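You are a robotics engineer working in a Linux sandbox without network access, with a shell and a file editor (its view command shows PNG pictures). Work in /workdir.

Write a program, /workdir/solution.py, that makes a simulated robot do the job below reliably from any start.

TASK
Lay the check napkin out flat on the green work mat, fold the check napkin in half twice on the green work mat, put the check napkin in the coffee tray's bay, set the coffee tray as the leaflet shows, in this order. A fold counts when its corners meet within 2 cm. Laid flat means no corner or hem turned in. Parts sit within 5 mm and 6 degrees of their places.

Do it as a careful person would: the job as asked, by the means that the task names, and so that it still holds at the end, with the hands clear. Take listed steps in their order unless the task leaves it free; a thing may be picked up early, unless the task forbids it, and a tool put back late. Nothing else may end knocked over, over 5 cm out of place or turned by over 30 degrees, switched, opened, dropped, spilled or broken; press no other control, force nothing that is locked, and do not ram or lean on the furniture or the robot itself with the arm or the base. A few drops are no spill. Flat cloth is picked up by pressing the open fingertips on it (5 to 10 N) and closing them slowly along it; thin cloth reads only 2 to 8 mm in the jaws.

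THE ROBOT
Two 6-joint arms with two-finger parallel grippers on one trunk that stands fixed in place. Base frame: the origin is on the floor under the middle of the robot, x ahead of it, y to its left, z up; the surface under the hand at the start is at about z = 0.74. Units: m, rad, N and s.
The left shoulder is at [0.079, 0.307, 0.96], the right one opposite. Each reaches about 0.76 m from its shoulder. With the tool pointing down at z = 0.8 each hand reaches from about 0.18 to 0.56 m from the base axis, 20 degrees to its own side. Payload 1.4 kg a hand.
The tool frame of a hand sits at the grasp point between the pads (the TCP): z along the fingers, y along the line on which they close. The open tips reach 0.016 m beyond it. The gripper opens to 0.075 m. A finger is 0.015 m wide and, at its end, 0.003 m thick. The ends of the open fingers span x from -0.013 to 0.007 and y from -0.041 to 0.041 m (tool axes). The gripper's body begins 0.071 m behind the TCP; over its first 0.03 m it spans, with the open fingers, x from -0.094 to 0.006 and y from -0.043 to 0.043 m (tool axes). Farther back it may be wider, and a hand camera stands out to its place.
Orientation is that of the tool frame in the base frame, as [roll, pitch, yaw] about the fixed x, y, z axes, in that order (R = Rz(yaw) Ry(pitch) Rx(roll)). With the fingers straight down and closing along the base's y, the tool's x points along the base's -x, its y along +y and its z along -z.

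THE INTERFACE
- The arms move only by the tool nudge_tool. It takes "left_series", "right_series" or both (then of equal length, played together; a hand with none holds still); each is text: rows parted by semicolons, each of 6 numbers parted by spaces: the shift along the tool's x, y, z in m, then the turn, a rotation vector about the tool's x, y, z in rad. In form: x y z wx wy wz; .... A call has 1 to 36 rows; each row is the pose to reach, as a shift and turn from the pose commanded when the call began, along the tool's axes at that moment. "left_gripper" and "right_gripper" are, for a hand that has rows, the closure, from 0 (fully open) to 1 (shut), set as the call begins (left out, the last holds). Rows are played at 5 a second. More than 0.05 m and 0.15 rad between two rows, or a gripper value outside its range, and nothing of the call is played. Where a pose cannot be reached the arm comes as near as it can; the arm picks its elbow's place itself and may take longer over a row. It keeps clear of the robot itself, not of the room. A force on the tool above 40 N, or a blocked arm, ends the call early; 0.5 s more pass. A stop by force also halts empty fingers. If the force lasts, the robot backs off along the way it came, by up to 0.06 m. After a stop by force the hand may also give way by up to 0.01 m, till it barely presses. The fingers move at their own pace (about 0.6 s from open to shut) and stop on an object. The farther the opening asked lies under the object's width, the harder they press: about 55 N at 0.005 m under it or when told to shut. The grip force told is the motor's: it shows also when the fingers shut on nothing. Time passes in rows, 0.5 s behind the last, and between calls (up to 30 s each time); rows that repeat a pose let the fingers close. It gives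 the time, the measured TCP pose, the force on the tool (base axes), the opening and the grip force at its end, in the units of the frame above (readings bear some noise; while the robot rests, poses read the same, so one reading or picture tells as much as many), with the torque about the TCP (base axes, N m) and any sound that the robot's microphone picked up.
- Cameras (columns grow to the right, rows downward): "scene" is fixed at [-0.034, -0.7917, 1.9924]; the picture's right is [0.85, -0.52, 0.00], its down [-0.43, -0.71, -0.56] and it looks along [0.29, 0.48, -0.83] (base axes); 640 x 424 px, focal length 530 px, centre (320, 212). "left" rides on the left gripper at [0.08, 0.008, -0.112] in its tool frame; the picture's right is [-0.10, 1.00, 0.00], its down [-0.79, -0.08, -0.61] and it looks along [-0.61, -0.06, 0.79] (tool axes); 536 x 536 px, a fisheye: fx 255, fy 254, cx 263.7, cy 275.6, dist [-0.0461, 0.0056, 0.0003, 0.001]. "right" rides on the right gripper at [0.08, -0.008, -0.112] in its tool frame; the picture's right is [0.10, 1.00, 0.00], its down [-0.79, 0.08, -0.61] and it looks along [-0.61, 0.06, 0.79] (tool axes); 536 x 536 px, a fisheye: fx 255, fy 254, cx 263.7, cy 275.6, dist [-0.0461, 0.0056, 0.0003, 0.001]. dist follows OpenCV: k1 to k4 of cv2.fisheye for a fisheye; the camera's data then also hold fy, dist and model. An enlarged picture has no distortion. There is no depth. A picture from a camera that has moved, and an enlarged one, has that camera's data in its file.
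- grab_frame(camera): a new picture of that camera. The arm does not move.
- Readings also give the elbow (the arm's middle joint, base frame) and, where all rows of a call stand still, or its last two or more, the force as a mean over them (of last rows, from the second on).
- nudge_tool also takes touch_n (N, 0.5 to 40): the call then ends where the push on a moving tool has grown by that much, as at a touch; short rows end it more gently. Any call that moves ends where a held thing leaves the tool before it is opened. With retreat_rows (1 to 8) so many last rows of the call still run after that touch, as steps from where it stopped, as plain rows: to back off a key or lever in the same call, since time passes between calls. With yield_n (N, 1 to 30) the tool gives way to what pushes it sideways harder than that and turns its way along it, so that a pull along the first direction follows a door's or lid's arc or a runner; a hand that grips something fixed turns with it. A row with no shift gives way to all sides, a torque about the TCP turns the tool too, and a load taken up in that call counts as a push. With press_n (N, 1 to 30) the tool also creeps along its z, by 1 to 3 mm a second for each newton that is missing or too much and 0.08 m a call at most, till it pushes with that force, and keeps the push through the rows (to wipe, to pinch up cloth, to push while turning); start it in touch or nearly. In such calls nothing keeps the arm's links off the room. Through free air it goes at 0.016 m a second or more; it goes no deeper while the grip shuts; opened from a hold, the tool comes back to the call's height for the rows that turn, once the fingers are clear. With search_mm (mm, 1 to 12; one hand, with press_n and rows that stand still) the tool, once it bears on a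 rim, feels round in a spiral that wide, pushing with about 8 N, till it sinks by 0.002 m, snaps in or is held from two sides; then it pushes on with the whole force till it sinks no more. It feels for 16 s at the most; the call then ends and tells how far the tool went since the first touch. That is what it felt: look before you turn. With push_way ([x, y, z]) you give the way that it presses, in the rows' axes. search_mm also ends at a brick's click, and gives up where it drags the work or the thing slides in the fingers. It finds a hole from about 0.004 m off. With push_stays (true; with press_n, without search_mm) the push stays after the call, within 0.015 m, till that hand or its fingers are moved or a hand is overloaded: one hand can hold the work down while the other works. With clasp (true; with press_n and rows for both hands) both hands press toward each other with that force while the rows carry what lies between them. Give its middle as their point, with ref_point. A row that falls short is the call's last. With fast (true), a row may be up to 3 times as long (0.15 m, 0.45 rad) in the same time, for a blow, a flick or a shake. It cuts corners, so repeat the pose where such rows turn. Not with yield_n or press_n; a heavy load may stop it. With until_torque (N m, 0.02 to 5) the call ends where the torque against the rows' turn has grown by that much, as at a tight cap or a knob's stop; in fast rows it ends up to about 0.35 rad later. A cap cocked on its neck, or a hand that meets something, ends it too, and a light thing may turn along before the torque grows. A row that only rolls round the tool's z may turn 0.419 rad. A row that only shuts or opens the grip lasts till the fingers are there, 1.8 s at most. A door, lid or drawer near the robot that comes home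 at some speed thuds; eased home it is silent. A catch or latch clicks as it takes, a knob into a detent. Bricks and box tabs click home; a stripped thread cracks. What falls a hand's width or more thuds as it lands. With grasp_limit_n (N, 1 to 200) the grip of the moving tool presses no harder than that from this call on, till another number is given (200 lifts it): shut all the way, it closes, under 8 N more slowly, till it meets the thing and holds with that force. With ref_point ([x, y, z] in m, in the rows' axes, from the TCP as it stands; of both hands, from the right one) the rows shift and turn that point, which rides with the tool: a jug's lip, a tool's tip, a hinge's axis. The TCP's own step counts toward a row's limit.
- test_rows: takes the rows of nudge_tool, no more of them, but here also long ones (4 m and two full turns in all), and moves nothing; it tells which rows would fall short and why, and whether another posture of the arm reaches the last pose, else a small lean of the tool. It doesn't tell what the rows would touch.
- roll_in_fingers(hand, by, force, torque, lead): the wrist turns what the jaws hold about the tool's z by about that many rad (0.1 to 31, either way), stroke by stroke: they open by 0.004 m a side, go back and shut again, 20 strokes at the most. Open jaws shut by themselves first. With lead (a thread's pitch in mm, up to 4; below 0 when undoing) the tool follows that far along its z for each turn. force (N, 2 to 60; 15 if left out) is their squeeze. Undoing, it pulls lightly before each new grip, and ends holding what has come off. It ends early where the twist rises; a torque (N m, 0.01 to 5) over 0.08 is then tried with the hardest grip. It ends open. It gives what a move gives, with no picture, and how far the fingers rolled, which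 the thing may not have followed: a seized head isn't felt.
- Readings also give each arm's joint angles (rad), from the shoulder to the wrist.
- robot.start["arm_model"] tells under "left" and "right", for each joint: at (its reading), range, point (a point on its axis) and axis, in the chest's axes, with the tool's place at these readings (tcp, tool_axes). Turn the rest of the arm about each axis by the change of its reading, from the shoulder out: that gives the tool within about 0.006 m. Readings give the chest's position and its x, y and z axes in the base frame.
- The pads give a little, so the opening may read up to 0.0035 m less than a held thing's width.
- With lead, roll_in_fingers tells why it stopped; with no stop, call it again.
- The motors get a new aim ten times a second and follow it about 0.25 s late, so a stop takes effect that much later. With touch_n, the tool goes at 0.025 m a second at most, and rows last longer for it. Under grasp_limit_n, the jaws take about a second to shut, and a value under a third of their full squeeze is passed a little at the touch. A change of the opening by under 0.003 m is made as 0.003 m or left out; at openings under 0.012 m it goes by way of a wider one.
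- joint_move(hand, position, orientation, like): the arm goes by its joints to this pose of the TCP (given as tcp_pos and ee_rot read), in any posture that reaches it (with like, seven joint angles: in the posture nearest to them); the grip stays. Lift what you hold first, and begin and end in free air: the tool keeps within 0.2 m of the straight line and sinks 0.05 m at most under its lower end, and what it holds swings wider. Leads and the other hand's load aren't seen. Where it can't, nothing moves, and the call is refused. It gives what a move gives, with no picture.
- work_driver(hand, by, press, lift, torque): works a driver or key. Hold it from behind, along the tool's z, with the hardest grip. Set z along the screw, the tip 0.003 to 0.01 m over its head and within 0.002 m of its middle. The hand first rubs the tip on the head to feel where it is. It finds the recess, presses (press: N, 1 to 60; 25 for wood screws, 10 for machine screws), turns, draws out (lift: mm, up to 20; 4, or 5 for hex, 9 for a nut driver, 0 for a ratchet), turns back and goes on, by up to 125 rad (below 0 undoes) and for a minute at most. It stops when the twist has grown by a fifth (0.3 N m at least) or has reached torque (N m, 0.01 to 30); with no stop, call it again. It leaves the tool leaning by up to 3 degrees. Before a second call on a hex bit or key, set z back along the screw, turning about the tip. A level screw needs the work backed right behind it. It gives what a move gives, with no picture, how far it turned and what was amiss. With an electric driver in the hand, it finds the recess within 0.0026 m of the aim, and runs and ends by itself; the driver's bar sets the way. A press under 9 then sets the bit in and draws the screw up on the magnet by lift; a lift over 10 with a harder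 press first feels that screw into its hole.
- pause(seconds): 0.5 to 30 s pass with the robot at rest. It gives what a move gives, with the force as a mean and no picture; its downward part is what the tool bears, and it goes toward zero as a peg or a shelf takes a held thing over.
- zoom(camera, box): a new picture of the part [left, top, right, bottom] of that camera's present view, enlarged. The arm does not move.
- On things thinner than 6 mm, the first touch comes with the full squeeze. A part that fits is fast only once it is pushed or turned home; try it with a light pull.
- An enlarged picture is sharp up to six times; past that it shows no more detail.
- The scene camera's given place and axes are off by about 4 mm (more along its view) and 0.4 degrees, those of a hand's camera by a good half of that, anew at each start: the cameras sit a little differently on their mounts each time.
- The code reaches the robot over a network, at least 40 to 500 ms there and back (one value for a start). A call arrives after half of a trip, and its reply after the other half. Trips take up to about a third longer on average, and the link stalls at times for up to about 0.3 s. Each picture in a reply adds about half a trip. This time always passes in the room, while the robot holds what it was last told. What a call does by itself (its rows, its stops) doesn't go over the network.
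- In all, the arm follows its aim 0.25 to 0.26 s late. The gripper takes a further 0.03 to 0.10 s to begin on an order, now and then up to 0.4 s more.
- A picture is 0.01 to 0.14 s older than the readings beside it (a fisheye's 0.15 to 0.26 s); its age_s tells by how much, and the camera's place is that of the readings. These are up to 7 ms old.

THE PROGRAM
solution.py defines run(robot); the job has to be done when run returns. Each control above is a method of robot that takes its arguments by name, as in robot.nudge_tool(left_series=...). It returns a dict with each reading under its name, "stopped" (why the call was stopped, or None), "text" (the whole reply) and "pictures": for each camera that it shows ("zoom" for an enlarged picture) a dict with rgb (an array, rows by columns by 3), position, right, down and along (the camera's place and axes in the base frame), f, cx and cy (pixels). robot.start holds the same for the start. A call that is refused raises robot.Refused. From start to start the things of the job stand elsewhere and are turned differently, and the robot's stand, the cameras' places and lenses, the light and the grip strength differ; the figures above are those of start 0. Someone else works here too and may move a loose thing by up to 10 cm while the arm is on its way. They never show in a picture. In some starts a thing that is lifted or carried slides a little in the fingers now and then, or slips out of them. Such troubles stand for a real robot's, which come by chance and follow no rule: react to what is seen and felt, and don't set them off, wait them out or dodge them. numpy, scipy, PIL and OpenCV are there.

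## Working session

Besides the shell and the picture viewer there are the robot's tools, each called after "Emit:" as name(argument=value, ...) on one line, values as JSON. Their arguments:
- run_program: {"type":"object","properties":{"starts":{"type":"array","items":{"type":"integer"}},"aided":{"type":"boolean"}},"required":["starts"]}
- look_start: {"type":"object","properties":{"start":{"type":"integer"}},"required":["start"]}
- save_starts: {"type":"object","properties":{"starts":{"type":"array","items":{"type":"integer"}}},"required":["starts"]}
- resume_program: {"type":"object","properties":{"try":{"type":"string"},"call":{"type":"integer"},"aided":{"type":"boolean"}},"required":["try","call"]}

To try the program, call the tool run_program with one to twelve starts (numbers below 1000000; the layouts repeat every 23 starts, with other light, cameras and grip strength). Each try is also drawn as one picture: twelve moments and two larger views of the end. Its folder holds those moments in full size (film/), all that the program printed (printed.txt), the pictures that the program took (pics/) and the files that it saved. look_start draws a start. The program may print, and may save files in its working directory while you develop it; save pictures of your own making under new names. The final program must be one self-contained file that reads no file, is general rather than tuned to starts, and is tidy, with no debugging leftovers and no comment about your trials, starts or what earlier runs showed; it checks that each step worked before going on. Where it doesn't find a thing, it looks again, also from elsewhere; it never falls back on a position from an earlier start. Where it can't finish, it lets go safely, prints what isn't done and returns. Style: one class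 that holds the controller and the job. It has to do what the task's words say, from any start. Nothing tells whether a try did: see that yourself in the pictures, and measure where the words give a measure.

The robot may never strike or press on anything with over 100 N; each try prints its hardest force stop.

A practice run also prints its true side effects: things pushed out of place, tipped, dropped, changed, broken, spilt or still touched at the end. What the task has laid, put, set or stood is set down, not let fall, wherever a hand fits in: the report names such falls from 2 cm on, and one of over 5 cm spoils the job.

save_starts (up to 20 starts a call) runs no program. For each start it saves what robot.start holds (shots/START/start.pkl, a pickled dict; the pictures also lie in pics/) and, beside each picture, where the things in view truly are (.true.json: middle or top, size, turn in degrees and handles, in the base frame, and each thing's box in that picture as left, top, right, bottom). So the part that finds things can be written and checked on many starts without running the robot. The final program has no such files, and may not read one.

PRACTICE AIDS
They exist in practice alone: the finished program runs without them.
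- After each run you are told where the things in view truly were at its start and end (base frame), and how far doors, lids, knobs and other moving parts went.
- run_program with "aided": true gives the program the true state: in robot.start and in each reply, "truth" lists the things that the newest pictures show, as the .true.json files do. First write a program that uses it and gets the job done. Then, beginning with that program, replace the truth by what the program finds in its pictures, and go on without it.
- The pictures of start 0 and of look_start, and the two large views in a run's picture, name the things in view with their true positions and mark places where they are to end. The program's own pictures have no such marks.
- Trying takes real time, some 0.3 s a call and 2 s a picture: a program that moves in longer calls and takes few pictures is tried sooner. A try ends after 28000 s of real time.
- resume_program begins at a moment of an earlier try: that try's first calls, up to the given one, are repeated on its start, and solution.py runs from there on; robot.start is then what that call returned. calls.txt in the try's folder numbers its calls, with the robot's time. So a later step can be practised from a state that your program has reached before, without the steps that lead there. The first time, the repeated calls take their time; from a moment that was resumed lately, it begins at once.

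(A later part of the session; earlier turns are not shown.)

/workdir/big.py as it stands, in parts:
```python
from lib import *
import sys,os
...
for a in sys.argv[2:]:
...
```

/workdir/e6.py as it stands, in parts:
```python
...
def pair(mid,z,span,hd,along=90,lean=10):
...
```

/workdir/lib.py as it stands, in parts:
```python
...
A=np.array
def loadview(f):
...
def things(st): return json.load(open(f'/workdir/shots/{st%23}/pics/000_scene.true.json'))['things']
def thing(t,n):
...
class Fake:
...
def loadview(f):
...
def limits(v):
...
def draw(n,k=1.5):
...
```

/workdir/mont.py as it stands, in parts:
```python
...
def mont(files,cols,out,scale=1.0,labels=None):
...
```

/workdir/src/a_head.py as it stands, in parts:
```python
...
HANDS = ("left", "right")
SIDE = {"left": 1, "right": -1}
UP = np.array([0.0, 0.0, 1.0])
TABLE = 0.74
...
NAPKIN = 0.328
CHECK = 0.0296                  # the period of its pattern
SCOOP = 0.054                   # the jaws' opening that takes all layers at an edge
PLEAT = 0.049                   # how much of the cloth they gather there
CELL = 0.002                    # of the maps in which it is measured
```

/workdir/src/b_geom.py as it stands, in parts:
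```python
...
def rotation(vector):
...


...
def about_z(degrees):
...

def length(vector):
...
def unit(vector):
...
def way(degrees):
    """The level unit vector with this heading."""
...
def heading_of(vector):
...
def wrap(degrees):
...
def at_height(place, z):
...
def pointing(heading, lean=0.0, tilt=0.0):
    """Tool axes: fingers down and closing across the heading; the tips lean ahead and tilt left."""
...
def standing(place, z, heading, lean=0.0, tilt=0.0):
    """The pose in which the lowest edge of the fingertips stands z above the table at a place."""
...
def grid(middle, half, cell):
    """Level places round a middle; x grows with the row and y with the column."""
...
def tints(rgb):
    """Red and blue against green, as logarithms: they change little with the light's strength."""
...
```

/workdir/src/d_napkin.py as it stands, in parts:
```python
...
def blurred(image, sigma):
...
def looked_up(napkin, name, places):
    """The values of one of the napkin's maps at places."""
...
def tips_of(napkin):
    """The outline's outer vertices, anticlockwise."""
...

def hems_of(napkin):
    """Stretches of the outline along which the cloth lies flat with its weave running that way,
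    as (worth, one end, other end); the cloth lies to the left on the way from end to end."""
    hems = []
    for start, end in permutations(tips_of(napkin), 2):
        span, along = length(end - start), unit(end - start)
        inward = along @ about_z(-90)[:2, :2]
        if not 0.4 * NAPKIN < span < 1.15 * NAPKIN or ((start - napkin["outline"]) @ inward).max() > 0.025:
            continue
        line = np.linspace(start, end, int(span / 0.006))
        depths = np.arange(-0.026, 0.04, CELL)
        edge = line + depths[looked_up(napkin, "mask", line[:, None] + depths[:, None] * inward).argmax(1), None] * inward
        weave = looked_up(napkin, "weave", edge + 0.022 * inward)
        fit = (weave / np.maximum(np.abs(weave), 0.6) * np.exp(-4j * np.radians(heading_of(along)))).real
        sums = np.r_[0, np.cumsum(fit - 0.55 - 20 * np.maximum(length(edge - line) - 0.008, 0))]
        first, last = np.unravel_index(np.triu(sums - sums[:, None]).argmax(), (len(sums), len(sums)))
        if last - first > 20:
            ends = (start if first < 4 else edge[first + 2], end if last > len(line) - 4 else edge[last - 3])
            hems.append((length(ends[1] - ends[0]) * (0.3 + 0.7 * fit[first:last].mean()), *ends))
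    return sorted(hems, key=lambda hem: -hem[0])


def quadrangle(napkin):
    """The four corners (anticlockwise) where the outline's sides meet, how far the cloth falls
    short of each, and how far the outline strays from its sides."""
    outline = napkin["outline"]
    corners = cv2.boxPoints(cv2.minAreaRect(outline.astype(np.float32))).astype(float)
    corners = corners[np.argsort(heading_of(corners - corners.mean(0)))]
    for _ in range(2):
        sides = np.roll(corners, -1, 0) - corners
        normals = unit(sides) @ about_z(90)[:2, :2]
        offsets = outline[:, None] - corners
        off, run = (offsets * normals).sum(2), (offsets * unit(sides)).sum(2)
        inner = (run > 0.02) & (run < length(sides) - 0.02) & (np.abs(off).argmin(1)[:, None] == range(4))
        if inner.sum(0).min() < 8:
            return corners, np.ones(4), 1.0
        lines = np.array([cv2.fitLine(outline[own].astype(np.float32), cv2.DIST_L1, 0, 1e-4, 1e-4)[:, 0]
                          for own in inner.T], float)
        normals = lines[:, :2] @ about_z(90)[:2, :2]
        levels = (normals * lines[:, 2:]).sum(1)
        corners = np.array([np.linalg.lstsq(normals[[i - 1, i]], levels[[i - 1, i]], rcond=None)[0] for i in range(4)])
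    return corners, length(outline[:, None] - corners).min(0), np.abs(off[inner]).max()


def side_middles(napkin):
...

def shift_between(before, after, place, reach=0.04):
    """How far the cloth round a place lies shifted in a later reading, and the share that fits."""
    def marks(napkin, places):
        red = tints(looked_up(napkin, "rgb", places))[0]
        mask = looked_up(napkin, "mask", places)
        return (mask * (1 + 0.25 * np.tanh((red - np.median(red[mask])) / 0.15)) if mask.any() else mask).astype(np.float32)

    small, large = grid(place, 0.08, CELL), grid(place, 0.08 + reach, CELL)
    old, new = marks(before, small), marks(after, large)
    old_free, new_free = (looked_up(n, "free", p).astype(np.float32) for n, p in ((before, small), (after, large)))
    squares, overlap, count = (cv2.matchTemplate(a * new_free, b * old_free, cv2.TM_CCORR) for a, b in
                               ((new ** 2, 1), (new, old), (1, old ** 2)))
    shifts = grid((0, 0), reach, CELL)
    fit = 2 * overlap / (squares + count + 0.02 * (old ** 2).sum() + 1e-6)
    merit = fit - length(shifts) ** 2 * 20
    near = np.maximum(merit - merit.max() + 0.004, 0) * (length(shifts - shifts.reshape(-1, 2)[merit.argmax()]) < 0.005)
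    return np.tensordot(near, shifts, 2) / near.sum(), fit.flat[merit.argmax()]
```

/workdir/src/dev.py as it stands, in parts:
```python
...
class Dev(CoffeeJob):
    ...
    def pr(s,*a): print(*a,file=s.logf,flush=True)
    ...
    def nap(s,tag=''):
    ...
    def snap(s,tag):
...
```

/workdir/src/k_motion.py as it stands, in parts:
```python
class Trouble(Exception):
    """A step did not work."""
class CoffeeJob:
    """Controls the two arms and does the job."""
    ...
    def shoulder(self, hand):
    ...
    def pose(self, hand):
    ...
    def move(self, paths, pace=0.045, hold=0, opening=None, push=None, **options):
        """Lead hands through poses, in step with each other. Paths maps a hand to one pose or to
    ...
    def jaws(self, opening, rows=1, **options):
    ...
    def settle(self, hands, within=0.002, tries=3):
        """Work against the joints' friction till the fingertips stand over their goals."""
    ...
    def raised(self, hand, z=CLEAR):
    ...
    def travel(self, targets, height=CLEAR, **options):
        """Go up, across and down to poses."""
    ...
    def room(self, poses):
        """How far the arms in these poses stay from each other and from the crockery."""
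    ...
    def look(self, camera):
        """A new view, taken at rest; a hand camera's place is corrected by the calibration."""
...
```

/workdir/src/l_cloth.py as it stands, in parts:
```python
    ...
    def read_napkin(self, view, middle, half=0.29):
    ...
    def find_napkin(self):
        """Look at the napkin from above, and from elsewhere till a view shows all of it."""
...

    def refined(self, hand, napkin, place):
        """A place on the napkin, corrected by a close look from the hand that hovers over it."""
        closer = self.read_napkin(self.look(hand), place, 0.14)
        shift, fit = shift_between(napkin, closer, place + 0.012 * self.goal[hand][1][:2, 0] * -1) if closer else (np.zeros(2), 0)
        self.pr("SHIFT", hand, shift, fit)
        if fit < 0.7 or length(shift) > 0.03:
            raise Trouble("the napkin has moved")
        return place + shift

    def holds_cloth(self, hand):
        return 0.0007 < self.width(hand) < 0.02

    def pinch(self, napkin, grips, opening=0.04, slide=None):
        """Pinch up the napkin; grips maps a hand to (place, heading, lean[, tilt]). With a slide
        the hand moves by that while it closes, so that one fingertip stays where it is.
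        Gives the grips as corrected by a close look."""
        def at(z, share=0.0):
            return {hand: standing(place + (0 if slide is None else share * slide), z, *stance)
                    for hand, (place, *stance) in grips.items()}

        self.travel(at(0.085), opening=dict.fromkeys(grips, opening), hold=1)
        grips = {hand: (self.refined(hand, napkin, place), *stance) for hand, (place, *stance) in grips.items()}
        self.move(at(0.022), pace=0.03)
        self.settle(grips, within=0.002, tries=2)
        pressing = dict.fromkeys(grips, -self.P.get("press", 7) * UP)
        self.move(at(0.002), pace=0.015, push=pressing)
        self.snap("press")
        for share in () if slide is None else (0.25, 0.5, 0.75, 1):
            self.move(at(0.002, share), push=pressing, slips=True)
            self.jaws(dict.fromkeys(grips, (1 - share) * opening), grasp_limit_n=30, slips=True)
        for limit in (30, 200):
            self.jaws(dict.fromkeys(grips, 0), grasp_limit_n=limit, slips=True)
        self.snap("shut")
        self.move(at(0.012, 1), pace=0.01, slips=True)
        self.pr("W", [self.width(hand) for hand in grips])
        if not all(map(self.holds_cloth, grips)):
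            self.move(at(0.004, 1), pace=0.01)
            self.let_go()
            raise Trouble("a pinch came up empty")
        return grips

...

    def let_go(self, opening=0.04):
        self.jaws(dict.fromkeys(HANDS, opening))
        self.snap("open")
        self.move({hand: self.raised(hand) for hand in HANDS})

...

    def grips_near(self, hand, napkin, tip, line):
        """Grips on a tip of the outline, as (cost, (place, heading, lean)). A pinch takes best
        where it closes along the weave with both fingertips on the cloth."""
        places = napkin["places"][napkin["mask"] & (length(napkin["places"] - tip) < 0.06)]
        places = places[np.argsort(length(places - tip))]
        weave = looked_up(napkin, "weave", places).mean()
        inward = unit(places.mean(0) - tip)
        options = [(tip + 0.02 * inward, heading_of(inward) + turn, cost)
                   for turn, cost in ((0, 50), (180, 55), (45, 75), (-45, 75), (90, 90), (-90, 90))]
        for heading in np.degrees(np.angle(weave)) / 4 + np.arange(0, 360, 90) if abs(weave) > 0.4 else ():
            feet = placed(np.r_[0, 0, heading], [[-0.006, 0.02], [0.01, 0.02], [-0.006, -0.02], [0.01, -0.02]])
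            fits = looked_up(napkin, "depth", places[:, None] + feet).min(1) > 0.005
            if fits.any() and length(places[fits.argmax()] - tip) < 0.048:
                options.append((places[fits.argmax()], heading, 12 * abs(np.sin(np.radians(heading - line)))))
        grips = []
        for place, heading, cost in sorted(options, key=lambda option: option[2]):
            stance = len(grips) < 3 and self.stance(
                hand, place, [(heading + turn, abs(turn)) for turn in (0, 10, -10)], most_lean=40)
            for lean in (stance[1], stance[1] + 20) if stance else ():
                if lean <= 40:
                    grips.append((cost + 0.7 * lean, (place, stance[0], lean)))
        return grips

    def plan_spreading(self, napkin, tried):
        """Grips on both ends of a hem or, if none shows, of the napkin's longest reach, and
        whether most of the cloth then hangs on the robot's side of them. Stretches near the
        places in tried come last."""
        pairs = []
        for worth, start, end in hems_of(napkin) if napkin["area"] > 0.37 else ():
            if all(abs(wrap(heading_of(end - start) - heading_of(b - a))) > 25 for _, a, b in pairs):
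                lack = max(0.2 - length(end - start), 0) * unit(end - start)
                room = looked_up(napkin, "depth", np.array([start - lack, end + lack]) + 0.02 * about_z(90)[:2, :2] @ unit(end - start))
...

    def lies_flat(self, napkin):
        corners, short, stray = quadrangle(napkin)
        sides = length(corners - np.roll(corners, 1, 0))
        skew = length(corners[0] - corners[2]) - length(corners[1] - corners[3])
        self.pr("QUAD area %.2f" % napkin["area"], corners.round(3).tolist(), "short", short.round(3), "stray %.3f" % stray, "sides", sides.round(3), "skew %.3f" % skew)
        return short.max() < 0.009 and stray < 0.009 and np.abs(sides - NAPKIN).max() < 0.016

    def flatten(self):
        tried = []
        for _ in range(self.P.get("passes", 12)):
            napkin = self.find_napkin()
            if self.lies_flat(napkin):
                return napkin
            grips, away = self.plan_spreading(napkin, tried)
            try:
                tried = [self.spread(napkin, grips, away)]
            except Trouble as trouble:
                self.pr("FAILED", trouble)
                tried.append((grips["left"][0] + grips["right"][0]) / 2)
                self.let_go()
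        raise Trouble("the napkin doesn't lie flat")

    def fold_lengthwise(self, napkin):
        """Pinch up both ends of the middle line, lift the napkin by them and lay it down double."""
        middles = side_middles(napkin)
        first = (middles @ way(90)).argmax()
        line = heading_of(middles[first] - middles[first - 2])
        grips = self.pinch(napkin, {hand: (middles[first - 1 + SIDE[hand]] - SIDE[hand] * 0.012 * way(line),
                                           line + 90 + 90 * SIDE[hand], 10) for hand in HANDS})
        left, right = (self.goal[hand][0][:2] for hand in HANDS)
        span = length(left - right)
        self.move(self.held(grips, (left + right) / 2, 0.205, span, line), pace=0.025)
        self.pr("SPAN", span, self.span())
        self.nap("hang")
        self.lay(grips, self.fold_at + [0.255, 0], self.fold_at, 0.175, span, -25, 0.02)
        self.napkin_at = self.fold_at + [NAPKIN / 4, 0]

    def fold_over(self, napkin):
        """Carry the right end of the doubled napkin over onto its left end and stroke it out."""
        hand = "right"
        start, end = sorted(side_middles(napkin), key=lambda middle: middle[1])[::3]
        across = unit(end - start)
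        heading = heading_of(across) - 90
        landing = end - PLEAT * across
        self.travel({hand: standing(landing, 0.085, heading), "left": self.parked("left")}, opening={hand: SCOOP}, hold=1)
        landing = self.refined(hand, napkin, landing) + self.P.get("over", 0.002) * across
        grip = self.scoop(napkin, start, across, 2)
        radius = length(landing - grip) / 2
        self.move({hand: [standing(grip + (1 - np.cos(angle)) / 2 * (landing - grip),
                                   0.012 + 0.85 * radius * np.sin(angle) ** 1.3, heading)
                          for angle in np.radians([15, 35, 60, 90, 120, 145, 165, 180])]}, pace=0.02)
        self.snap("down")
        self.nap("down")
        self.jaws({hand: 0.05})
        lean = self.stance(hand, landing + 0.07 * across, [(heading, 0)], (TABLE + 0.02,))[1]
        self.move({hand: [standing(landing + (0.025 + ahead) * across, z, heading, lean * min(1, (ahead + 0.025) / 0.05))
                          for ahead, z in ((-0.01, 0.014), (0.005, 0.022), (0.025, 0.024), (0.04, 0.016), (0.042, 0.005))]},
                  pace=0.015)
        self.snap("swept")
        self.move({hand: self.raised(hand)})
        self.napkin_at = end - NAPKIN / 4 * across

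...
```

```bash
cd /workdir && cat t23.py t24.py; H=0.27 S=460 python3 big.py 4 064_start17:12 064_start0:12 064_start11:13 064_start6:12 064_start6:14 064_start14:12 064_start11:16 064_start17:15
```

```text
from lib import *
import sys
ims=[];names=[]
for r in sys.argv[1:]:
    for f in sorted(glob.glob(glob.glob(f'runs/{r}*')[0]+'/view*.pkl')):
        v=loadview(f)
        if v.get('by')!='find_napkin' or not v.get('truth'): continue
        t=thing(v['truth'],'check napkin')
        if not t or not .3<t['lies_open']<.96: continue
        n=read_napkin(v,A(t['centre'][:2]),limits(v),.25)
        if not n: continue
        im,px=draw(n,1.1); seen=[]
        for w,a,b in hems_of(n):
            if any(abs(wrap(heading_of(b-a)-h))<25 for h in seen): continue
            seen.append(heading_of(b-a)); cv2.line(im,px(a),px(b),(255,0,0),2); cv2.putText(im,'%d'%(w*1000),px((a+b)/2),0,.5,(0,0,0),2)
        for i,c in enumerate(t['own_corners']): cv2.putText(im,str(i),px(c),0,.4,(0,255,255),1)
        ims.append(im); names.append(r+':'+f[-7:-4])
print(len(ims)); mont(ims[:30],6,'v/a.png',1,names[:30])
from lib import *
import sys,time
CoffeeJob.pr=lambda s,*a:None
ims=[];names=[]
for r in sys.argv[1:]:
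    r,*only=r.split(':'); d=glob.glob(f'runs/{r}*')[0]; st=int(d.split('start')[1])
    for f in sorted(glob.glob(d+'/view*.pkl')):
        if only and str(int(f[-7:-4])) not in only: continue
        v=loadview(f)
        if v.get('by')!='find_napkin' or not v.get('truth'): continue
        t=thing(v['truth'],'check napkin')
        n=read_napkin(v,A(t['centre'][:2]),limits(v),.25)
        j=CoffeeJob(Fake(st%23)); c=thing(things(st),'crockery tray'); j.crockery=A([*c['centre'][:2],c['yaw']+90]); j.work=A([.3,0])
        im,px=draw(n,1.1); t0=time.time()
        try:
            g,away=j.plan_spreading(n,[])
            for k,(p,h,l) in g.items():
                col=(255,0,0) if k=='left' else (0,0,0)
                for sg in(1,-1): cv2.line(im,px(p+sg*.02*way(h+90)-.006*way(h)),px(p+sg*.02*way(h+90)+.01*way(h)),col,2)
                cv2.line(im,px(p),px(p-(.02+.001*l)*way(h)),col,1)
            lab='%s %.1fs'%('away' if away else 'to',time.time()-t0)
        except Trouble as e: lab='none'
        ims.append(im); names.append(r[:3]+':'+f[-7:-4]+' '+lab)
print(len(ims)); mont(ims[:30],6,'v/a.png',1,names[:30])
```

View /workdir/v/a.png

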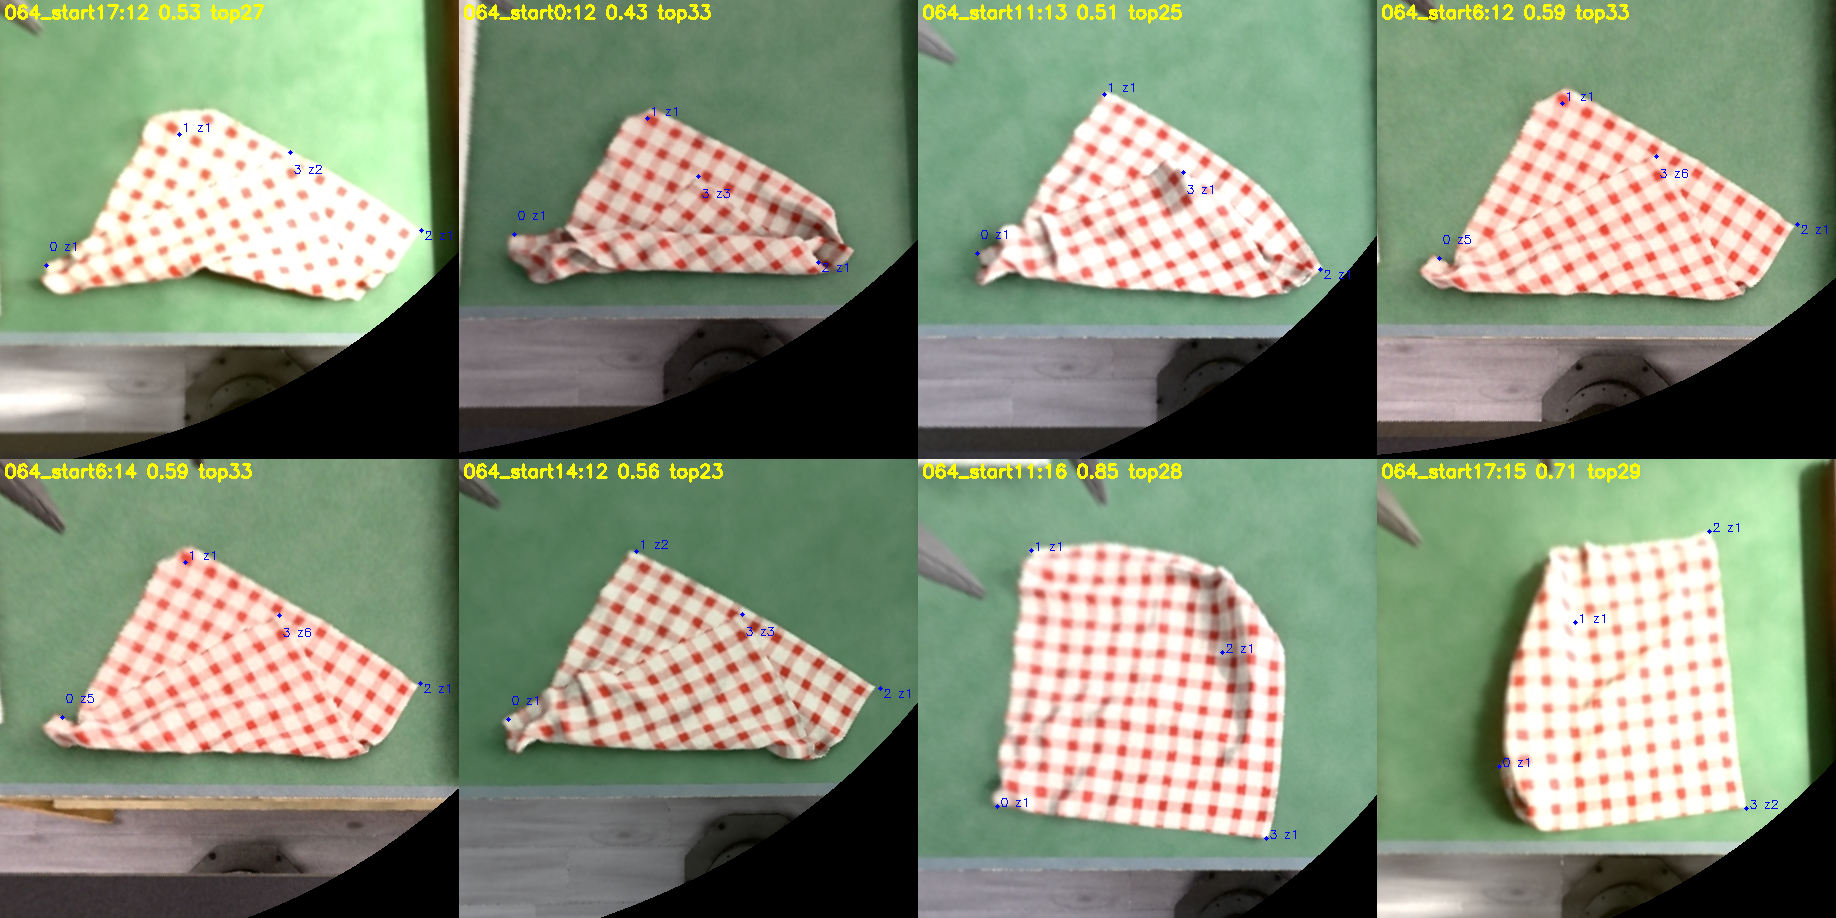

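```bash
cd /workdir && grep -h -m1 'NAP hang' runs/064*/log.txt runs/056*/log.txt | cut -c1-150; rm -rf src_bak2; cp -r src src_bak2; python3 - <<'E'
import re
p='src/d_napkin.py'; s=open(p).read()
a=s.index('def hems_of'); b=s.index('def quadrangle')
s=s[:a]+'''def hems_of(napkin):
    """Stretches of the outline along which the cloth lies flat with its weave running that way.
    Gives the worth of each and, near its two ends, a place to pinch and the hem's heading there;
    the cloth lies to the left of that heading."""
    hems, outline = [], napkin["outline"]
    for start, end in permutations(tips_of(napkin), 2):
        span, along = length(end - start), unit(end - start)
        inward = along @ about_z(-90)[:2, :2]
        if not 0.6 * NAPKIN < span < 1.15 * NAPKIN or ((start - outline) @ inward).max() > 0.025:
            continue
        run = np.arange(0, span, CELL)
        line = start + run[:, None] * along
        depths = np.arange(-0.026, 0.04, CELL / 2)
        inset = depths[looked_up(napkin, "mask", line[:, None] + depths[:, None] * inward).argmax(1)]
        edge = line + np.convolve(np.pad(inset, 10, "edge"), np.full(21, 1 / 21), "valid")[:, None] * inward
        weave = looked_up(napkin, "weave", edge + 0.02 * inward) * np.exp(-4j * np.radians(heading_of(along)))
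        fit = (weave / np.maximum(np.abs(weave), 0.6)).real - 20 * np.maximum(np.abs(inset) - 0.012, 0)
        beside = ((outline - start) @ along)[(outline - start) @ inward < 0.06]
        wanted = max(beside.min() + STUB, 0.022), min(beside.max() - STUB, span - 0.022)
        ends = [np.where((run > 0.02) & (run < span - 0.02), np.minimum(fit, 0.5) - 15 * np.abs(run - at), -9).argmax()
                for at in wanted]
        if fit[ends].min() > 0 and ends[1] - ends[0] > 0.16 / CELL:
            worth = (run[ends[1]] - run[ends[0]]) * (fit[ends].min() + np.maximum(fit, 0).mean()) / 2
            hems.append((worth, [(edge[i] + 0.008 * inward, heading_of(along) + np.degrees(np.angle(weave[i])) / 4)
                                 for i in ends]))
    return sorted(hems, key=lambda hem: -hem[0])


'''+s[b:]
a=s.index('def shift_between')
s=s[:a]+'''def halving_thread(napkin, heading):
    """Both ends, the right one first, of the thread that halves the napkin and runs about this
    way. It is followed by the pattern, so that skew and wrinkles don't mislead."""
    places, mask = napkin["places"], napkin["mask"]
    red = tints(napkin["rgb"])[0]
    red = mask * (red - blurred(mask * red, 0.016) / (blurred(mask, 0.016) + 1e-3))
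    rate = 2 * np.pi / CHECK
    across = max(way(heading + 90 + np.arange(-8, 8.1, 0.5)),
                 key=lambda direction: abs((red * np.exp(-1j * rate * places @ direction)).sum()))
    wave = red * np.exp(-1j * rate * places @ across)
    wave = (blurred(wave.real, 0.016) + 1j * blurred(wave.imag, 0.016)) / wave.sum()
    counted = {**napkin, "count": places @ across + np.angle(wave) / rate}
    outline = napkin["outline"]
    count = looked_up(counted, "count", outline)
    aside = (outline - napkin["middle"]) @ way(heading)
    ahead = (outline - napkin["middle"]) @ across
    half = np.mean([np.median(count[(np.abs(aside) < 0.09) & (side * ahead > 0)]) for side in (-1, 1)])
    return [outline[(side * aside > 0) & (np.abs(count - half) < 0.008)].mean(0) for side in (-1, 1)]


def shift_between(before, after, place, reach=0.04):
    """How far the cloth round a place lies shifted in a later reading, and the share that fits."""
    def marks(napkin, places):
        red = tints(looked_up(napkin, "rgb", places))[0]
        mask = looked_up(napkin, "mask", places)
        return (mask * (1 + 0.25 * np.tanh((red - np.median(red[mask])) / 0.15)) if mask.any() else mask).astype(np.float32)

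    small, large = grid(place, 0.19, CELL), grid(place, 0.19 + reach, CELL)
    old, new = marks(before, small), marks(after, large)
    old_free, new_free = (looked_up(n, "free", p).astype(np.float32) for n, p in ((before, small), (after, large)))
    weight = old_free * (0.06 + np.exp(-(length(small - place) / 0.07) ** 2)).astype(np.float32)
    squares, overlap, count = (cv2.matchTemplate(a * new_free, b * weight, cv2.TM_CCORR) for a, b in
                               ((new ** 2, 1), (new, old), (1, old ** 2)))
    shifts = grid((0, 0), reach, CELL)
    fit = 2 * overlap / (squares + count + 0.02 * (weight * old ** 2).sum() + 1e-6)
    merit = fit - length(shifts) ** 2 * 10
    near = np.maximum(merit - merit.max() + 0.004, 0) * (length(shifts - shifts.reshape(-1, 2)[merit.argmax()]) < 0.005)
    return np.tensordot(near, shifts, 2) / near.sum(), fit.flat[merit.argmax()]
'''
open(p,'w').write(s)
p='src/a_head.py'; s=open(p).read()
s=s.replace('SCOOP = 0.054 ','PINCH = 0.04                    # the jaws\' opening that takes up one layer\nSTUB = 0.04                     # from a corner to a pinch on its hem; nearer, the corner curls\nSCOOP = 0.054 ')
open(p,'w').write(s)

p='src/l_cloth.py'; s=open(p).read()
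a=s.index('    def refined'); b=s.index('    def let_go')
s=s[:a]+'''    def refined(self, hand, napkin, place):
        """A place on the napkin, corrected by a close look from the hand that hovers over it."""
        closer = self.read_napkin(self.look(hand), place, 0.25)
        ahead = -0.012 * self.goal[hand][1][:2, 0]
        shift, fit = shift_between(napkin, closer, place + ahead) if closer else (np.zeros(2), 0)
        self.pr("SHIFT", hand, shift, fit)
        if fit < 0.7 or length(shift) > 0.035:
            raise Trouble("the napkin has moved")
        return place + shift

    def holds_cloth(self, hand):
        return 0.0007 < self.width(hand) < 0.02

    def press_on_cloth(self, grips, shifts=None):
        """Press the fingertips on the mat. The arms give a little toward their shoulders."""
        self.move({hand: standing(place + (shifts[hand] if shifts else 0) + 0.002 * unit(place - self.shoulder(hand)), 0.002, *stance)
                   for hand, (place, *stance) in grips.items()},
                  pace=0.015, push=dict.fromkeys(grips, -7 * UP), slips=True)

    def work_jaws(self, grips, start, end, outward):
        """Take the pressed jaws from one opening to another, while each hand moves so that only
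        its outward fingertip slides."""
        for width in np.linspace(start, end, 5)[1:]:
            self.press_on_cloth(grips, {hand: (width - start) / 2 * outward[hand] for hand in grips})
            self.jaws(dict.fromkeys(grips, width), grasp_limit_n=30, slips=True)

    def pinch(self, napkin, grips, opening=PINCH, outward=None):
        """Pinch up the napkin; grips maps a hand to (place, heading, lean[, tilt]). With outward,
        only the fingertip on that side slides."""
        def at(z):
            return {hand: standing(place, z, *stance) for hand, (place, *stance) in grips.items()}

        self.travel(at(0.085), opening=dict.fromkeys(grips, opening), hold=1)
        grips = {hand: (self.refined(hand, napkin, place), *stance) for hand, (place, *stance) in grips.items()}
        self.move(at(0.022), pace=0.03)
        self.settle(grips, within=0.002, tries=2)
        self.press_on_cloth(grips)
        self.snap("press")
        if outward:
            self.work_jaws(grips, opening, 0, outward)
        for limit in (30, 200):
            self.jaws(dict.fromkeys(grips, 0), grasp_limit_n=limit, slips=True)
        self.snap("shut")
        self.move({hand: self.raised(hand, TABLE + 0.012) for hand in grips}, pace=0.01, slips=True)
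        self.pr("W", [self.width(hand) for hand in grips])
        if not all(map(self.holds_cloth, grips)):
            self.move(at(0.004), pace=0.01)
            self.let_go()
            raise Trouble("a pinch came up empty")

    def scoop(self, napkin, edge, inward, tilt):
        """Take all layers at an edge: one fingertip holds them down while the other, set on the
        mat beside them, pushes them up against it. Gives the place of the grip."""
        grip = (edge + (PLEAT - SCOOP / 2) * inward, heading_of(inward) - 90, 0, tilt)
        self.pinch(napkin, {"right": grip}, SCOOP, {"right": -inward})
        return self.goal["right"][0][:2]

'''+s[b:]
a=s.index('    def let_go'); b=s.index('    def grips_near')
s=s[:a]+'''    def let_go(self, opening=PINCH):
        self.jaws(dict.fromkeys(HANDS, opening))
        self.snap("open")
        self.move({hand: self.raised(hand) for hand in HANDS})

    def span(self):
        return length(self.pose("left")[0] - self.pose("right")[0])

    def held(self, grips, middle, z, span, along=90, lean=10):
        """Both hands' poses, with the line from the right to the left one turned to a heading."""
        turn = wrap(along - heading_of(grips["left"][0] - grips["right"][0]))
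        poses = {}
        for hand, (_, heading, _) in grips.items():
            place = middle + SIDE[hand] * span / 2 * way(along)
            bearing = heading_of(place - self.shoulder(hand))
            heading = bearing + np.clip(wrap(heading - bearing) + turn, -103, 103)
            facing = -SIDE[hand] * way(along) @ way(heading)
            poses[hand] = at_height(place, TABLE + z), pointing(heading, lean + facing * np.clip(250 * (0.24 - span), 0, 25))
        return poses

    def lay(self, grips, start, end, drop, span, tilt, lean=10):
        """Lay what hangs by its drop from both hands, drawing it from one place to another. The
        fingertips tilt ahead, so that a hem can't roll under, or back, so that a fold lies even."""
        run, back = length(end - start), unit(start - end)
        spare = max(run - drop - 0.02, 0)
        steps = [(run, drop + 0.015, 0), (run - 0.03 - 0.7 * spare, drop - 0.015 - 0.2 * spare, 0),
                 (0.058 + 0.5 * spare, 0.055, 1), (0.008 + 0.5 * spare, 0.02, 1), (0.004, 0.012, 1), (0, 0.006, 1)]
        poses = [{hand: (tip, rotation(share * np.radians(tilt) * np.cross(UP, np.r_[back, 0])) @ axes)
                  for hand, (tip, axes) in self.held(grips, end + s * back, z, span, lean=lean).items()}
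                 for s, z, share in steps]
        self.move(poses[0], pace=0.035, hold=3)
        self.move({hand: [pose[hand] for pose in poses[1:]] for hand in HANDS}, pace=0.028)
        self.snap("down")

'''+s[b:]
a=s.index('    def plan_spreading'); b=s.index('    def lies_flat')
s=s[:a]+'''    def has_room(self, grips):
        """Whether the hands can take these grips and carry the napkin by them."""
        span = length(grips["left"][0] - grips["right"][0])
        down = {hand: standing(place, 0.0, *stance) for hand, (place, *stance) in grips.items()}
        up = self.held(grips, self.work + [0.15, 0], 0.33, span - PINCH)
        return span > 0.12 and min(self.room(down), self.room(up)) > 0.01

    def hem_grips(self, napkin, tried):
        """Grips that close along the best hem near its two ends, or None. Hems near the places
        in tried come last."""
        plans = []
        for worth, ends in hems_of(napkin) if napkin["area"] > 0.37 else ():
            grips = {}
            for hand, (place, heading) in zip(HANDS, sorted(ends, key=lambda end: -end[0][1])):
                heading = wrap(2 * (heading + 90)) / 2
                stance = self.stance(hand, place, [(heading + turn, abs(turn)) for turn in (0, 10, -10)], most_lean=40)
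                if stance:
                    grips[hand] = place, *stance
            if len(grips) == 2 and self.has_room(grips):
                middle = (ends[0][0] + ends[1][0]) / 2
                cost = sum(0.1 * abs(heading) + 0.2 * lean for _, heading, lean in grips.values())
                cost += sum(70 * (length(middle - place) < 0.07) for place in tried)
                plans.append((500 * worth - cost, len(plans), grips))
                self.pr("  hem", round(500 * worth), round(cost), [(g[0].round(3), round(g[1]), g[2]) for g in grips.values()])
        return max(plans)[2] if plans and max(plans)[0] > 0 else None

    def tip_grips(self, napkin, tried):
        """Grips on both ends of the napkin's longest reach that the hands can get at."""
        pairs = [(length(left - right) - 0.1 * abs(unit(left - right)[0])
                  - sum(0.2 * (length((left + right) / 2 - place) < 0.03) for place in tried), left, right)
                 for left, right in permutations(tips_of(napkin), 2) if left[1] > right[1]]
        for _, left, right in sorted(pairs, key=lambda pair: -pair[0]):
            line = heading_of(left - right)
            choices = product(self.grips_near("left", napkin, left, line), self.grips_near("right", napkin, right, line))
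            for choice in sorted(choices, key=lambda choice: choice[0][0] + choice[1][0]):
                grips = dict(zip(HANDS, (grip for _, grip in choice)))
                if self.has_room(grips):
                    return grips
        raise Trouble("the napkin is out of reach")

    def hang(self, grips, middle):
        """Lift the napkin and draw it taut between the hands. Gives their distance."""
        over = np.array([self.work[0] + 0.15, middle])
        span = min(self.span() - 0.006, 0.28)
        self.travel(self.held(grips, over, 0.345, span), height=TABLE + 0.15, pace=0.035)
        while span < 0.34 and span - self.span() < 0.006:
            span += 0.008 if span < 0.25 else 0.015
            self.move(self.held(grips, over, 0.345, span))
        self.pr("SPAN", span, self.span())
        self.nap("hang")
        return self.span() - 0.003

    def spread_by_tips(self, napkin, grips):
        """Lift the heap by two tips and draw it out toward the robot. Gives where it was held."""
        self.pinch(napkin, grips)
        span = self.hang(grips, self.work[1])
        end = self.work + [0.026, 0]
        self.lay(grips, self.work + [0.36, 0], end, 0.24 if span > 0.3 else 0.3, span, 30)
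        self.let_go()
        return end

    def spread_by_hem(self, napkin, grips):
        """Lift the napkin by a hem, lay it down with the same face up and stroke out the pinches.
        Gives where it was held."""
        left, right = (grips[hand][0] for hand in HANDS)
        away = (napkin["middle"] - left) @ way(heading_of(left - right) + 90) > 0
        self.pinch(napkin, grips, outward={hand: SIDE[hand] * way(grips[hand][1] + 90) for hand in HANDS})
        span = self.hang(grips, self.work[1])
        near = self.work[0]
        start, end = np.array([[x, self.work[1]] for x in (
            (max(near - 0.04, 0.22), near + 0.31) if away else (near + 0.36, near + 0.01))])
        down = {}
        for hand in HANDS:
            place = end + SIDE[hand] * span / 2 * way(90)
            down[hand] = place, *(self.stance(hand, place, [(0, 0), (-10 * SIDE[hand], 10)], (TABLE, TABLE + 0.05)) or (0, 45))
        self.lay(grips, start, end, 0.32, span, max(lean for _, _, lean in down.values()) - 10 if away else 0)
        self.press_on_cloth(down)
        self.work_jaws(down, 0, PINCH + self.P.get("extra", 0.002), {hand: SIDE[hand] * way(90) for hand in HANDS})
        self.snap("ironed")
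        self.move({hand: self.raised(hand) for hand in HANDS})
        return end

'''+s[b:]
a=s.index('    def flatten'); b=s.index('    def fold_over')
s=s[:a]+'''    def flatten(self):
        tried = []
        for _ in range(self.P.get("passes", 12)):
            napkin = self.find_napkin()
            if self.lies_flat(napkin):
                return napkin
            grips, spread = self.hem_grips(napkin, tried), self.spread_by_hem
            if not grips:
                grips, spread = self.tip_grips(napkin, tried), self.spread_by_tips
            try:
                tried = [spread(napkin, grips)]
                self.napkin_at = self.work + [NAPKIN / 2, 0]
            except Trouble as trouble:
                self.pr("FAILED", trouble)
                tried.append((grips["left"][0] + grips["right"][0]) / 2)
                self.let_go()
        raise Trouble("the napkin doesn't lie flat")

    def fold_lengthwise(self, napkin):
        """Pinch up both ends of the middle line, lift the napkin by them and lay it down double."""
        middles = side_middles(napkin)
        first = (middles @ way(90)).argmax()
        right, left = halving_thread(napkin, heading_of(middles[first] - middles[first - 2]))
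        line = heading_of(left - right)
        grips = {hand: (end - SIDE[hand] * 0.012 * way(line), line + 90 + 90 * SIDE[hand], 10)
                 for hand, end in zip(HANDS, (left, right))}
        self.pinch(napkin, grips)
        left, right = (self.goal[hand][0][:2] for hand in HANDS)
        span = length(left - right)
        self.move(self.held(grips, (left + right) / 2, 0.205, span, line), pace=0.025)
        self.pr("SPAN", span, self.span())
        self.nap("hang")
        self.lay(grips, self.fold_at + [0.255, 0], self.fold_at, 0.175, span, -25)
        self.let_go(0.02)
        self.napkin_at = self.fold_at + [NAPKIN / 4, 0]

'''+s[b:]
s=s.replace('''        lean = self.stance(hand, landing + 0.07 * across, [(heading, 0)], (TABLE + 0.02,))[1]
        self.move({hand: [standing(landing + (0.025 + ahead) * across, z, heading, lean * min(1, (ahead + 0.025) / 0.05))
                          for ahead, z in ((-0.01, 0.014), (0.005, 0.022), (0.025, 0.024), (0.04, 0.016), (0.042, 0.005))]},
                  pace=0.015)''','''        lean = self.stance(hand, landing + 0.09 * across, [(heading, 0)], (TABLE + 0.01,))[1]
        self.move({hand: [standing(landing + (0.025 + ahead) * across, self.P.get("sweep", 0.012), heading, lean * share)
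                          for ahead, share in ((0.025, 1), (0.06, 1))]}, pace=0.015)''')
open(p,'w').write(s)
E
cat > t24.py <<'E'
from lib import *
import sys,time
CoffeeJob.pr=lambda s,*a:None
ims=[];names=[]
for r in sys.argv[1:]:
    r,*only=r.split(':'); d=glob.glob(f'runs/{r}*')[0]; st=int(d.split('start')[1])
    for f in sorted(glob.glob(d+'/view*.pkl')):
        if only and str(int(f[-7:-4])) not in only: continue
        v=loadview(f)
        if v.get('by')!='find_napkin' or not v.get('truth'): continue
        t=thing(v['truth'],'check napkin')
        n=read_napkin(v,A(t['centre'][:2]),limits(v),.25)
        j=CoffeeJob(Fake(st%23)); c=thing(things(st),'crockery tray'); j.crockery=A([*c['centre'][:2],c['yaw']+90]); j.work=A([.3,0])
        im,px=draw(n,1.1); t0=time.time()
        try:
            g=j.hem_grips(n,[]); lab='hem'
            if not g: g=j.tip_grips(n,[]); lab='tip'
            for k,(p,h,l) in g.items():
                col=(255,0,0) if k=='left' else (0,0,0)
                for sg in(1,-1): cv2.line(im,px(p+sg*.02*way(h+90)-.006*way(h)),px(p+sg*.02*way(h+90)+.01*way(h)),col,2)
                cv2.line(im,px(p),px(p-(.02+.001*l)*way(h)),col,1)
            lab='%s %.1fs'%(lab,time.time()-t0)
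        except Trouble as e: lab='none'
        if n['area']>.93:
            m=side_middles(n); k=(m@way(90)).argmax(); a,b=halving_thread(n,heading_of(m[k]-m[k-2])); cv2.line(im,px(a),px(b),(0,0,0),1); cv2.line(im,px(m[k]),px(m[k-2]),(255,255,0),1)
        ims.append(im); names.append(d.split('start')[1]+':'+f[-7:-4]+' '+lab)
print(len(ims)); mont(ims[:24],6,'v/a.png',1,names[:24])
E
python3 t24.py 064_start0:9:12:15:18:21 064_start11:13:16:19:22:28 064_start14:9:12:15:18 064_start17:9:12:15:22 064_start6:9:12:14:17:20
```

```text
NAP hang [[0.463, 0.123, 1.061], [0.442, -0.007, 0.892], [0.406, -0.259, 1.069], [0.459, -0.07, 0.987]] 0.15 1.124
NAP hang [[0.464, 0.166, 1.047], [0.46, 0.072, 0.88], [0.429, -0.196, 1.057], [0.481, -0.005, 0.995]] 0.17 1.114
NAP hang [[0.502, 0.162, 1.044], [0.484, 0.055, 0.866], [0.471, -0.224, 1.025], [0.509, -0.057, 0.948]] 0.13 1.098
NAP hang [[0.462, 0.107, 1.063], [0.442, -0.02, 0.878], [0.456, -0.314, 1.018], [0.458, -0.153, 0.938]] 0.13 1.096
NAP hang [[0.453, 0.06, 1.063], [0.411, -0.093, 0.835], [0.42, -0.365, 1.017], [0.449, -0.204, 0.924]] 0.15 1.094
NAP hang [[0.439, 0.203, 1.066], [0.43, 0.059, 0.876], [0.39, -0.18, 1.07], [0.437, -0.065, 0.94]] 0.18 1.096
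23
```

View /workdir/v/a.png

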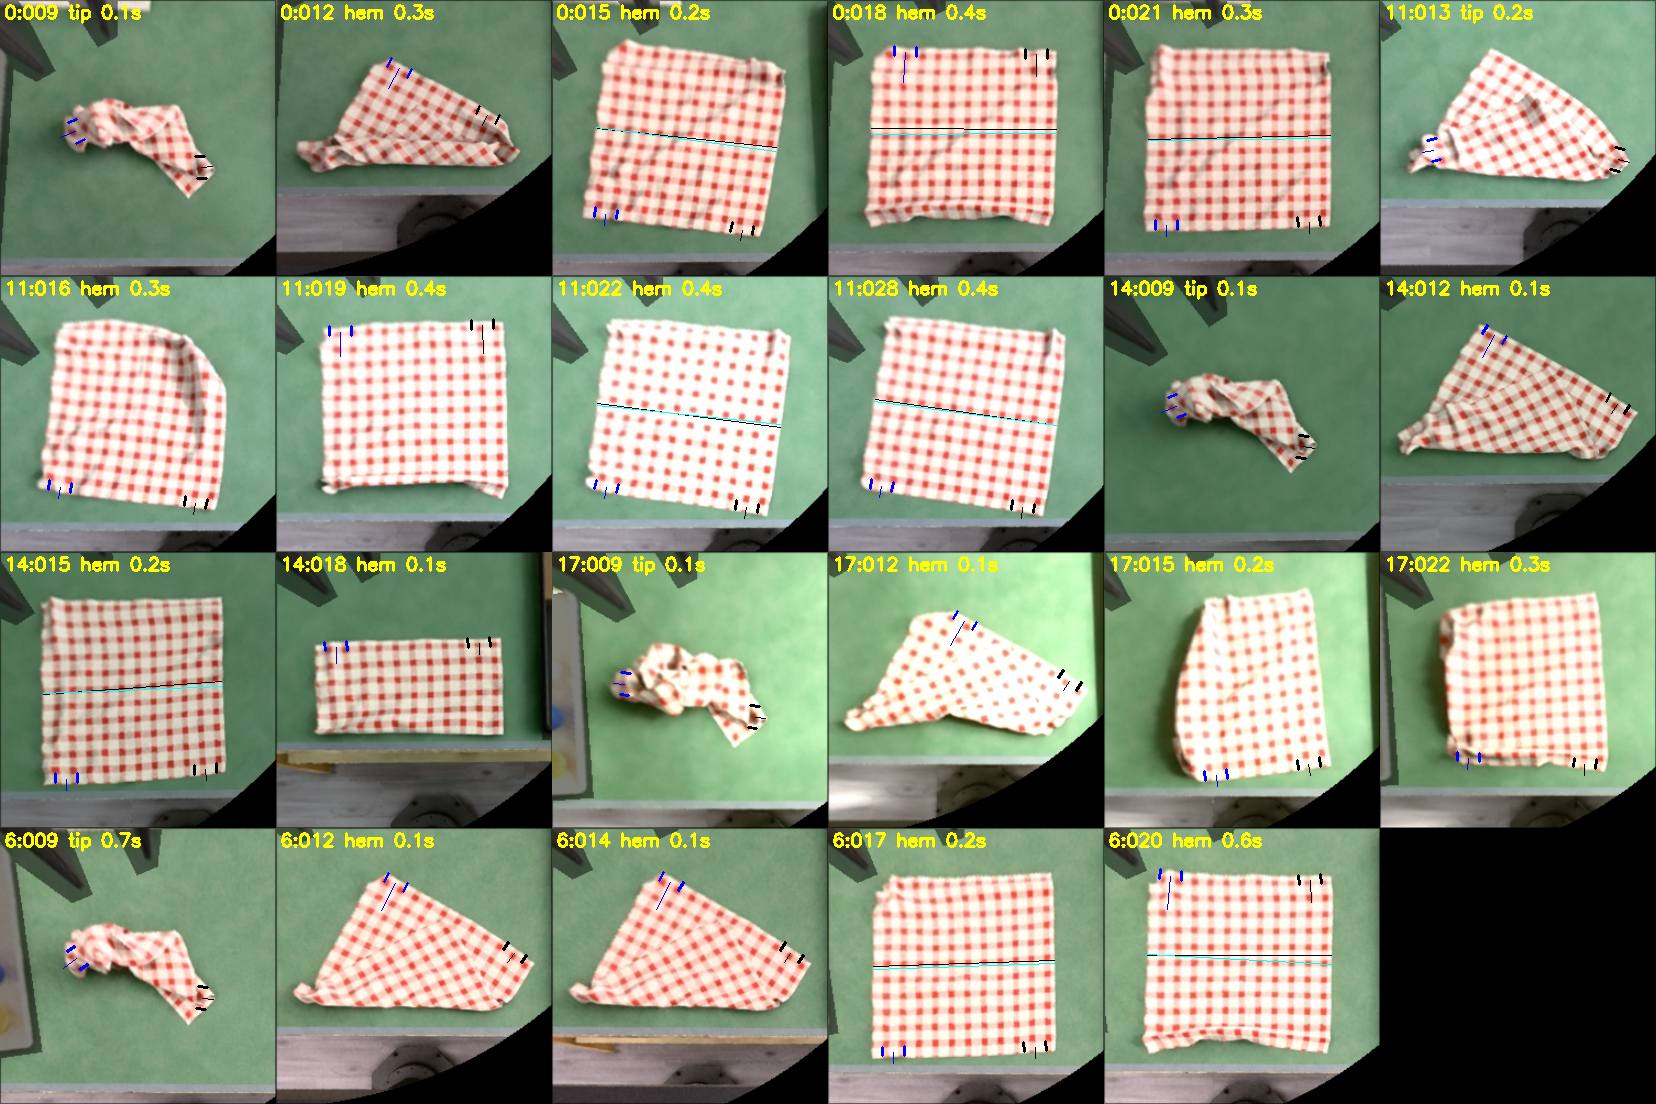

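```bash
cd /workdir && python3 - <<'E'
p='src/d_napkin.py'; s=open(p).read()
a=s.index('        if not 0.6 * NAPKIN < span'); b=s.index('    return sorted(hems')
s=s[:a]+'''        ahead, deep = (outline - start) @ along, (outline - start) @ inward
        if not 0.6 * NAPKIN < span < 1.15 * NAPKIN or deep.min() < -0.04:
            continue
        run = np.arange(0, span, CELL)
        line = start + run[:, None] * along
        depths = np.arange(-0.042, 0.04, CELL / 2)
        inset = depths[looked_up(napkin, "mask", line[:, None] + depths[:, None] * inward).argmax(1)]
        edge = line + np.convolve(np.pad(inset, 10, "edge"), np.full(21, 1 / 21), "valid")[:, None] * inward
        headings = heading_of(np.gradient(edge, axis=0))
        weave = looked_up(napkin, "weave", edge + 0.02 * inward) * np.exp(-4j * np.radians(headings))
        fit = (weave / np.maximum(np.abs(weave), 0.6)).real - 0.04 * np.maximum(np.abs(wrap(headings - heading_of(along))) - 12, 0)
        # The sides that meet the hem tell where its corners are, even if these are turned in.
        first, last = (2 * end(ahead[deep < 0.045]) - end(ahead[deep < 0.09]) for end in (np.min, np.max))
        ends = [np.where((run > 0.02) & (run < span - 0.02), np.minimum(fit, 0.5) - 15 * np.abs(run - wanted), -9).argmax()
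                for wanted in (min(first, 0) + STUB, max(last, span) - STUB)]
        if fit[ends].min() > 0 and ends[1] - ends[0] > 0.16 / CELL:
            worth = (run[ends[1]] - run[ends[0]]) * (fit[ends].min() + np.maximum(fit, 0).mean()) / 2
            hems.append((worth, [(edge[i] + 0.008 * inward, headings[i] + np.degrees(np.angle(weave[i])) / 4) for i in ends]))
'''+s[b:]
s=s.replace("first, last = (2 * end(ahead[deep < 0.045]) - end(ahead[deep < 0.09]) for end in (np.min, np.max))","first, last = (2 * outermost(ahead[deep < 0.045]) - outermost(ahead[deep < 0.09]) for outermost in (np.min, np.max))")
open(p,'w').write(s)
E
python3 t24.py 064_start0:12:15:18 064_start11:13:16:19 064_start14:12:15 064_start17:12:15:22 064_start6:12:17 056_start3 025_start19 | tail -1
```

```text
25
```

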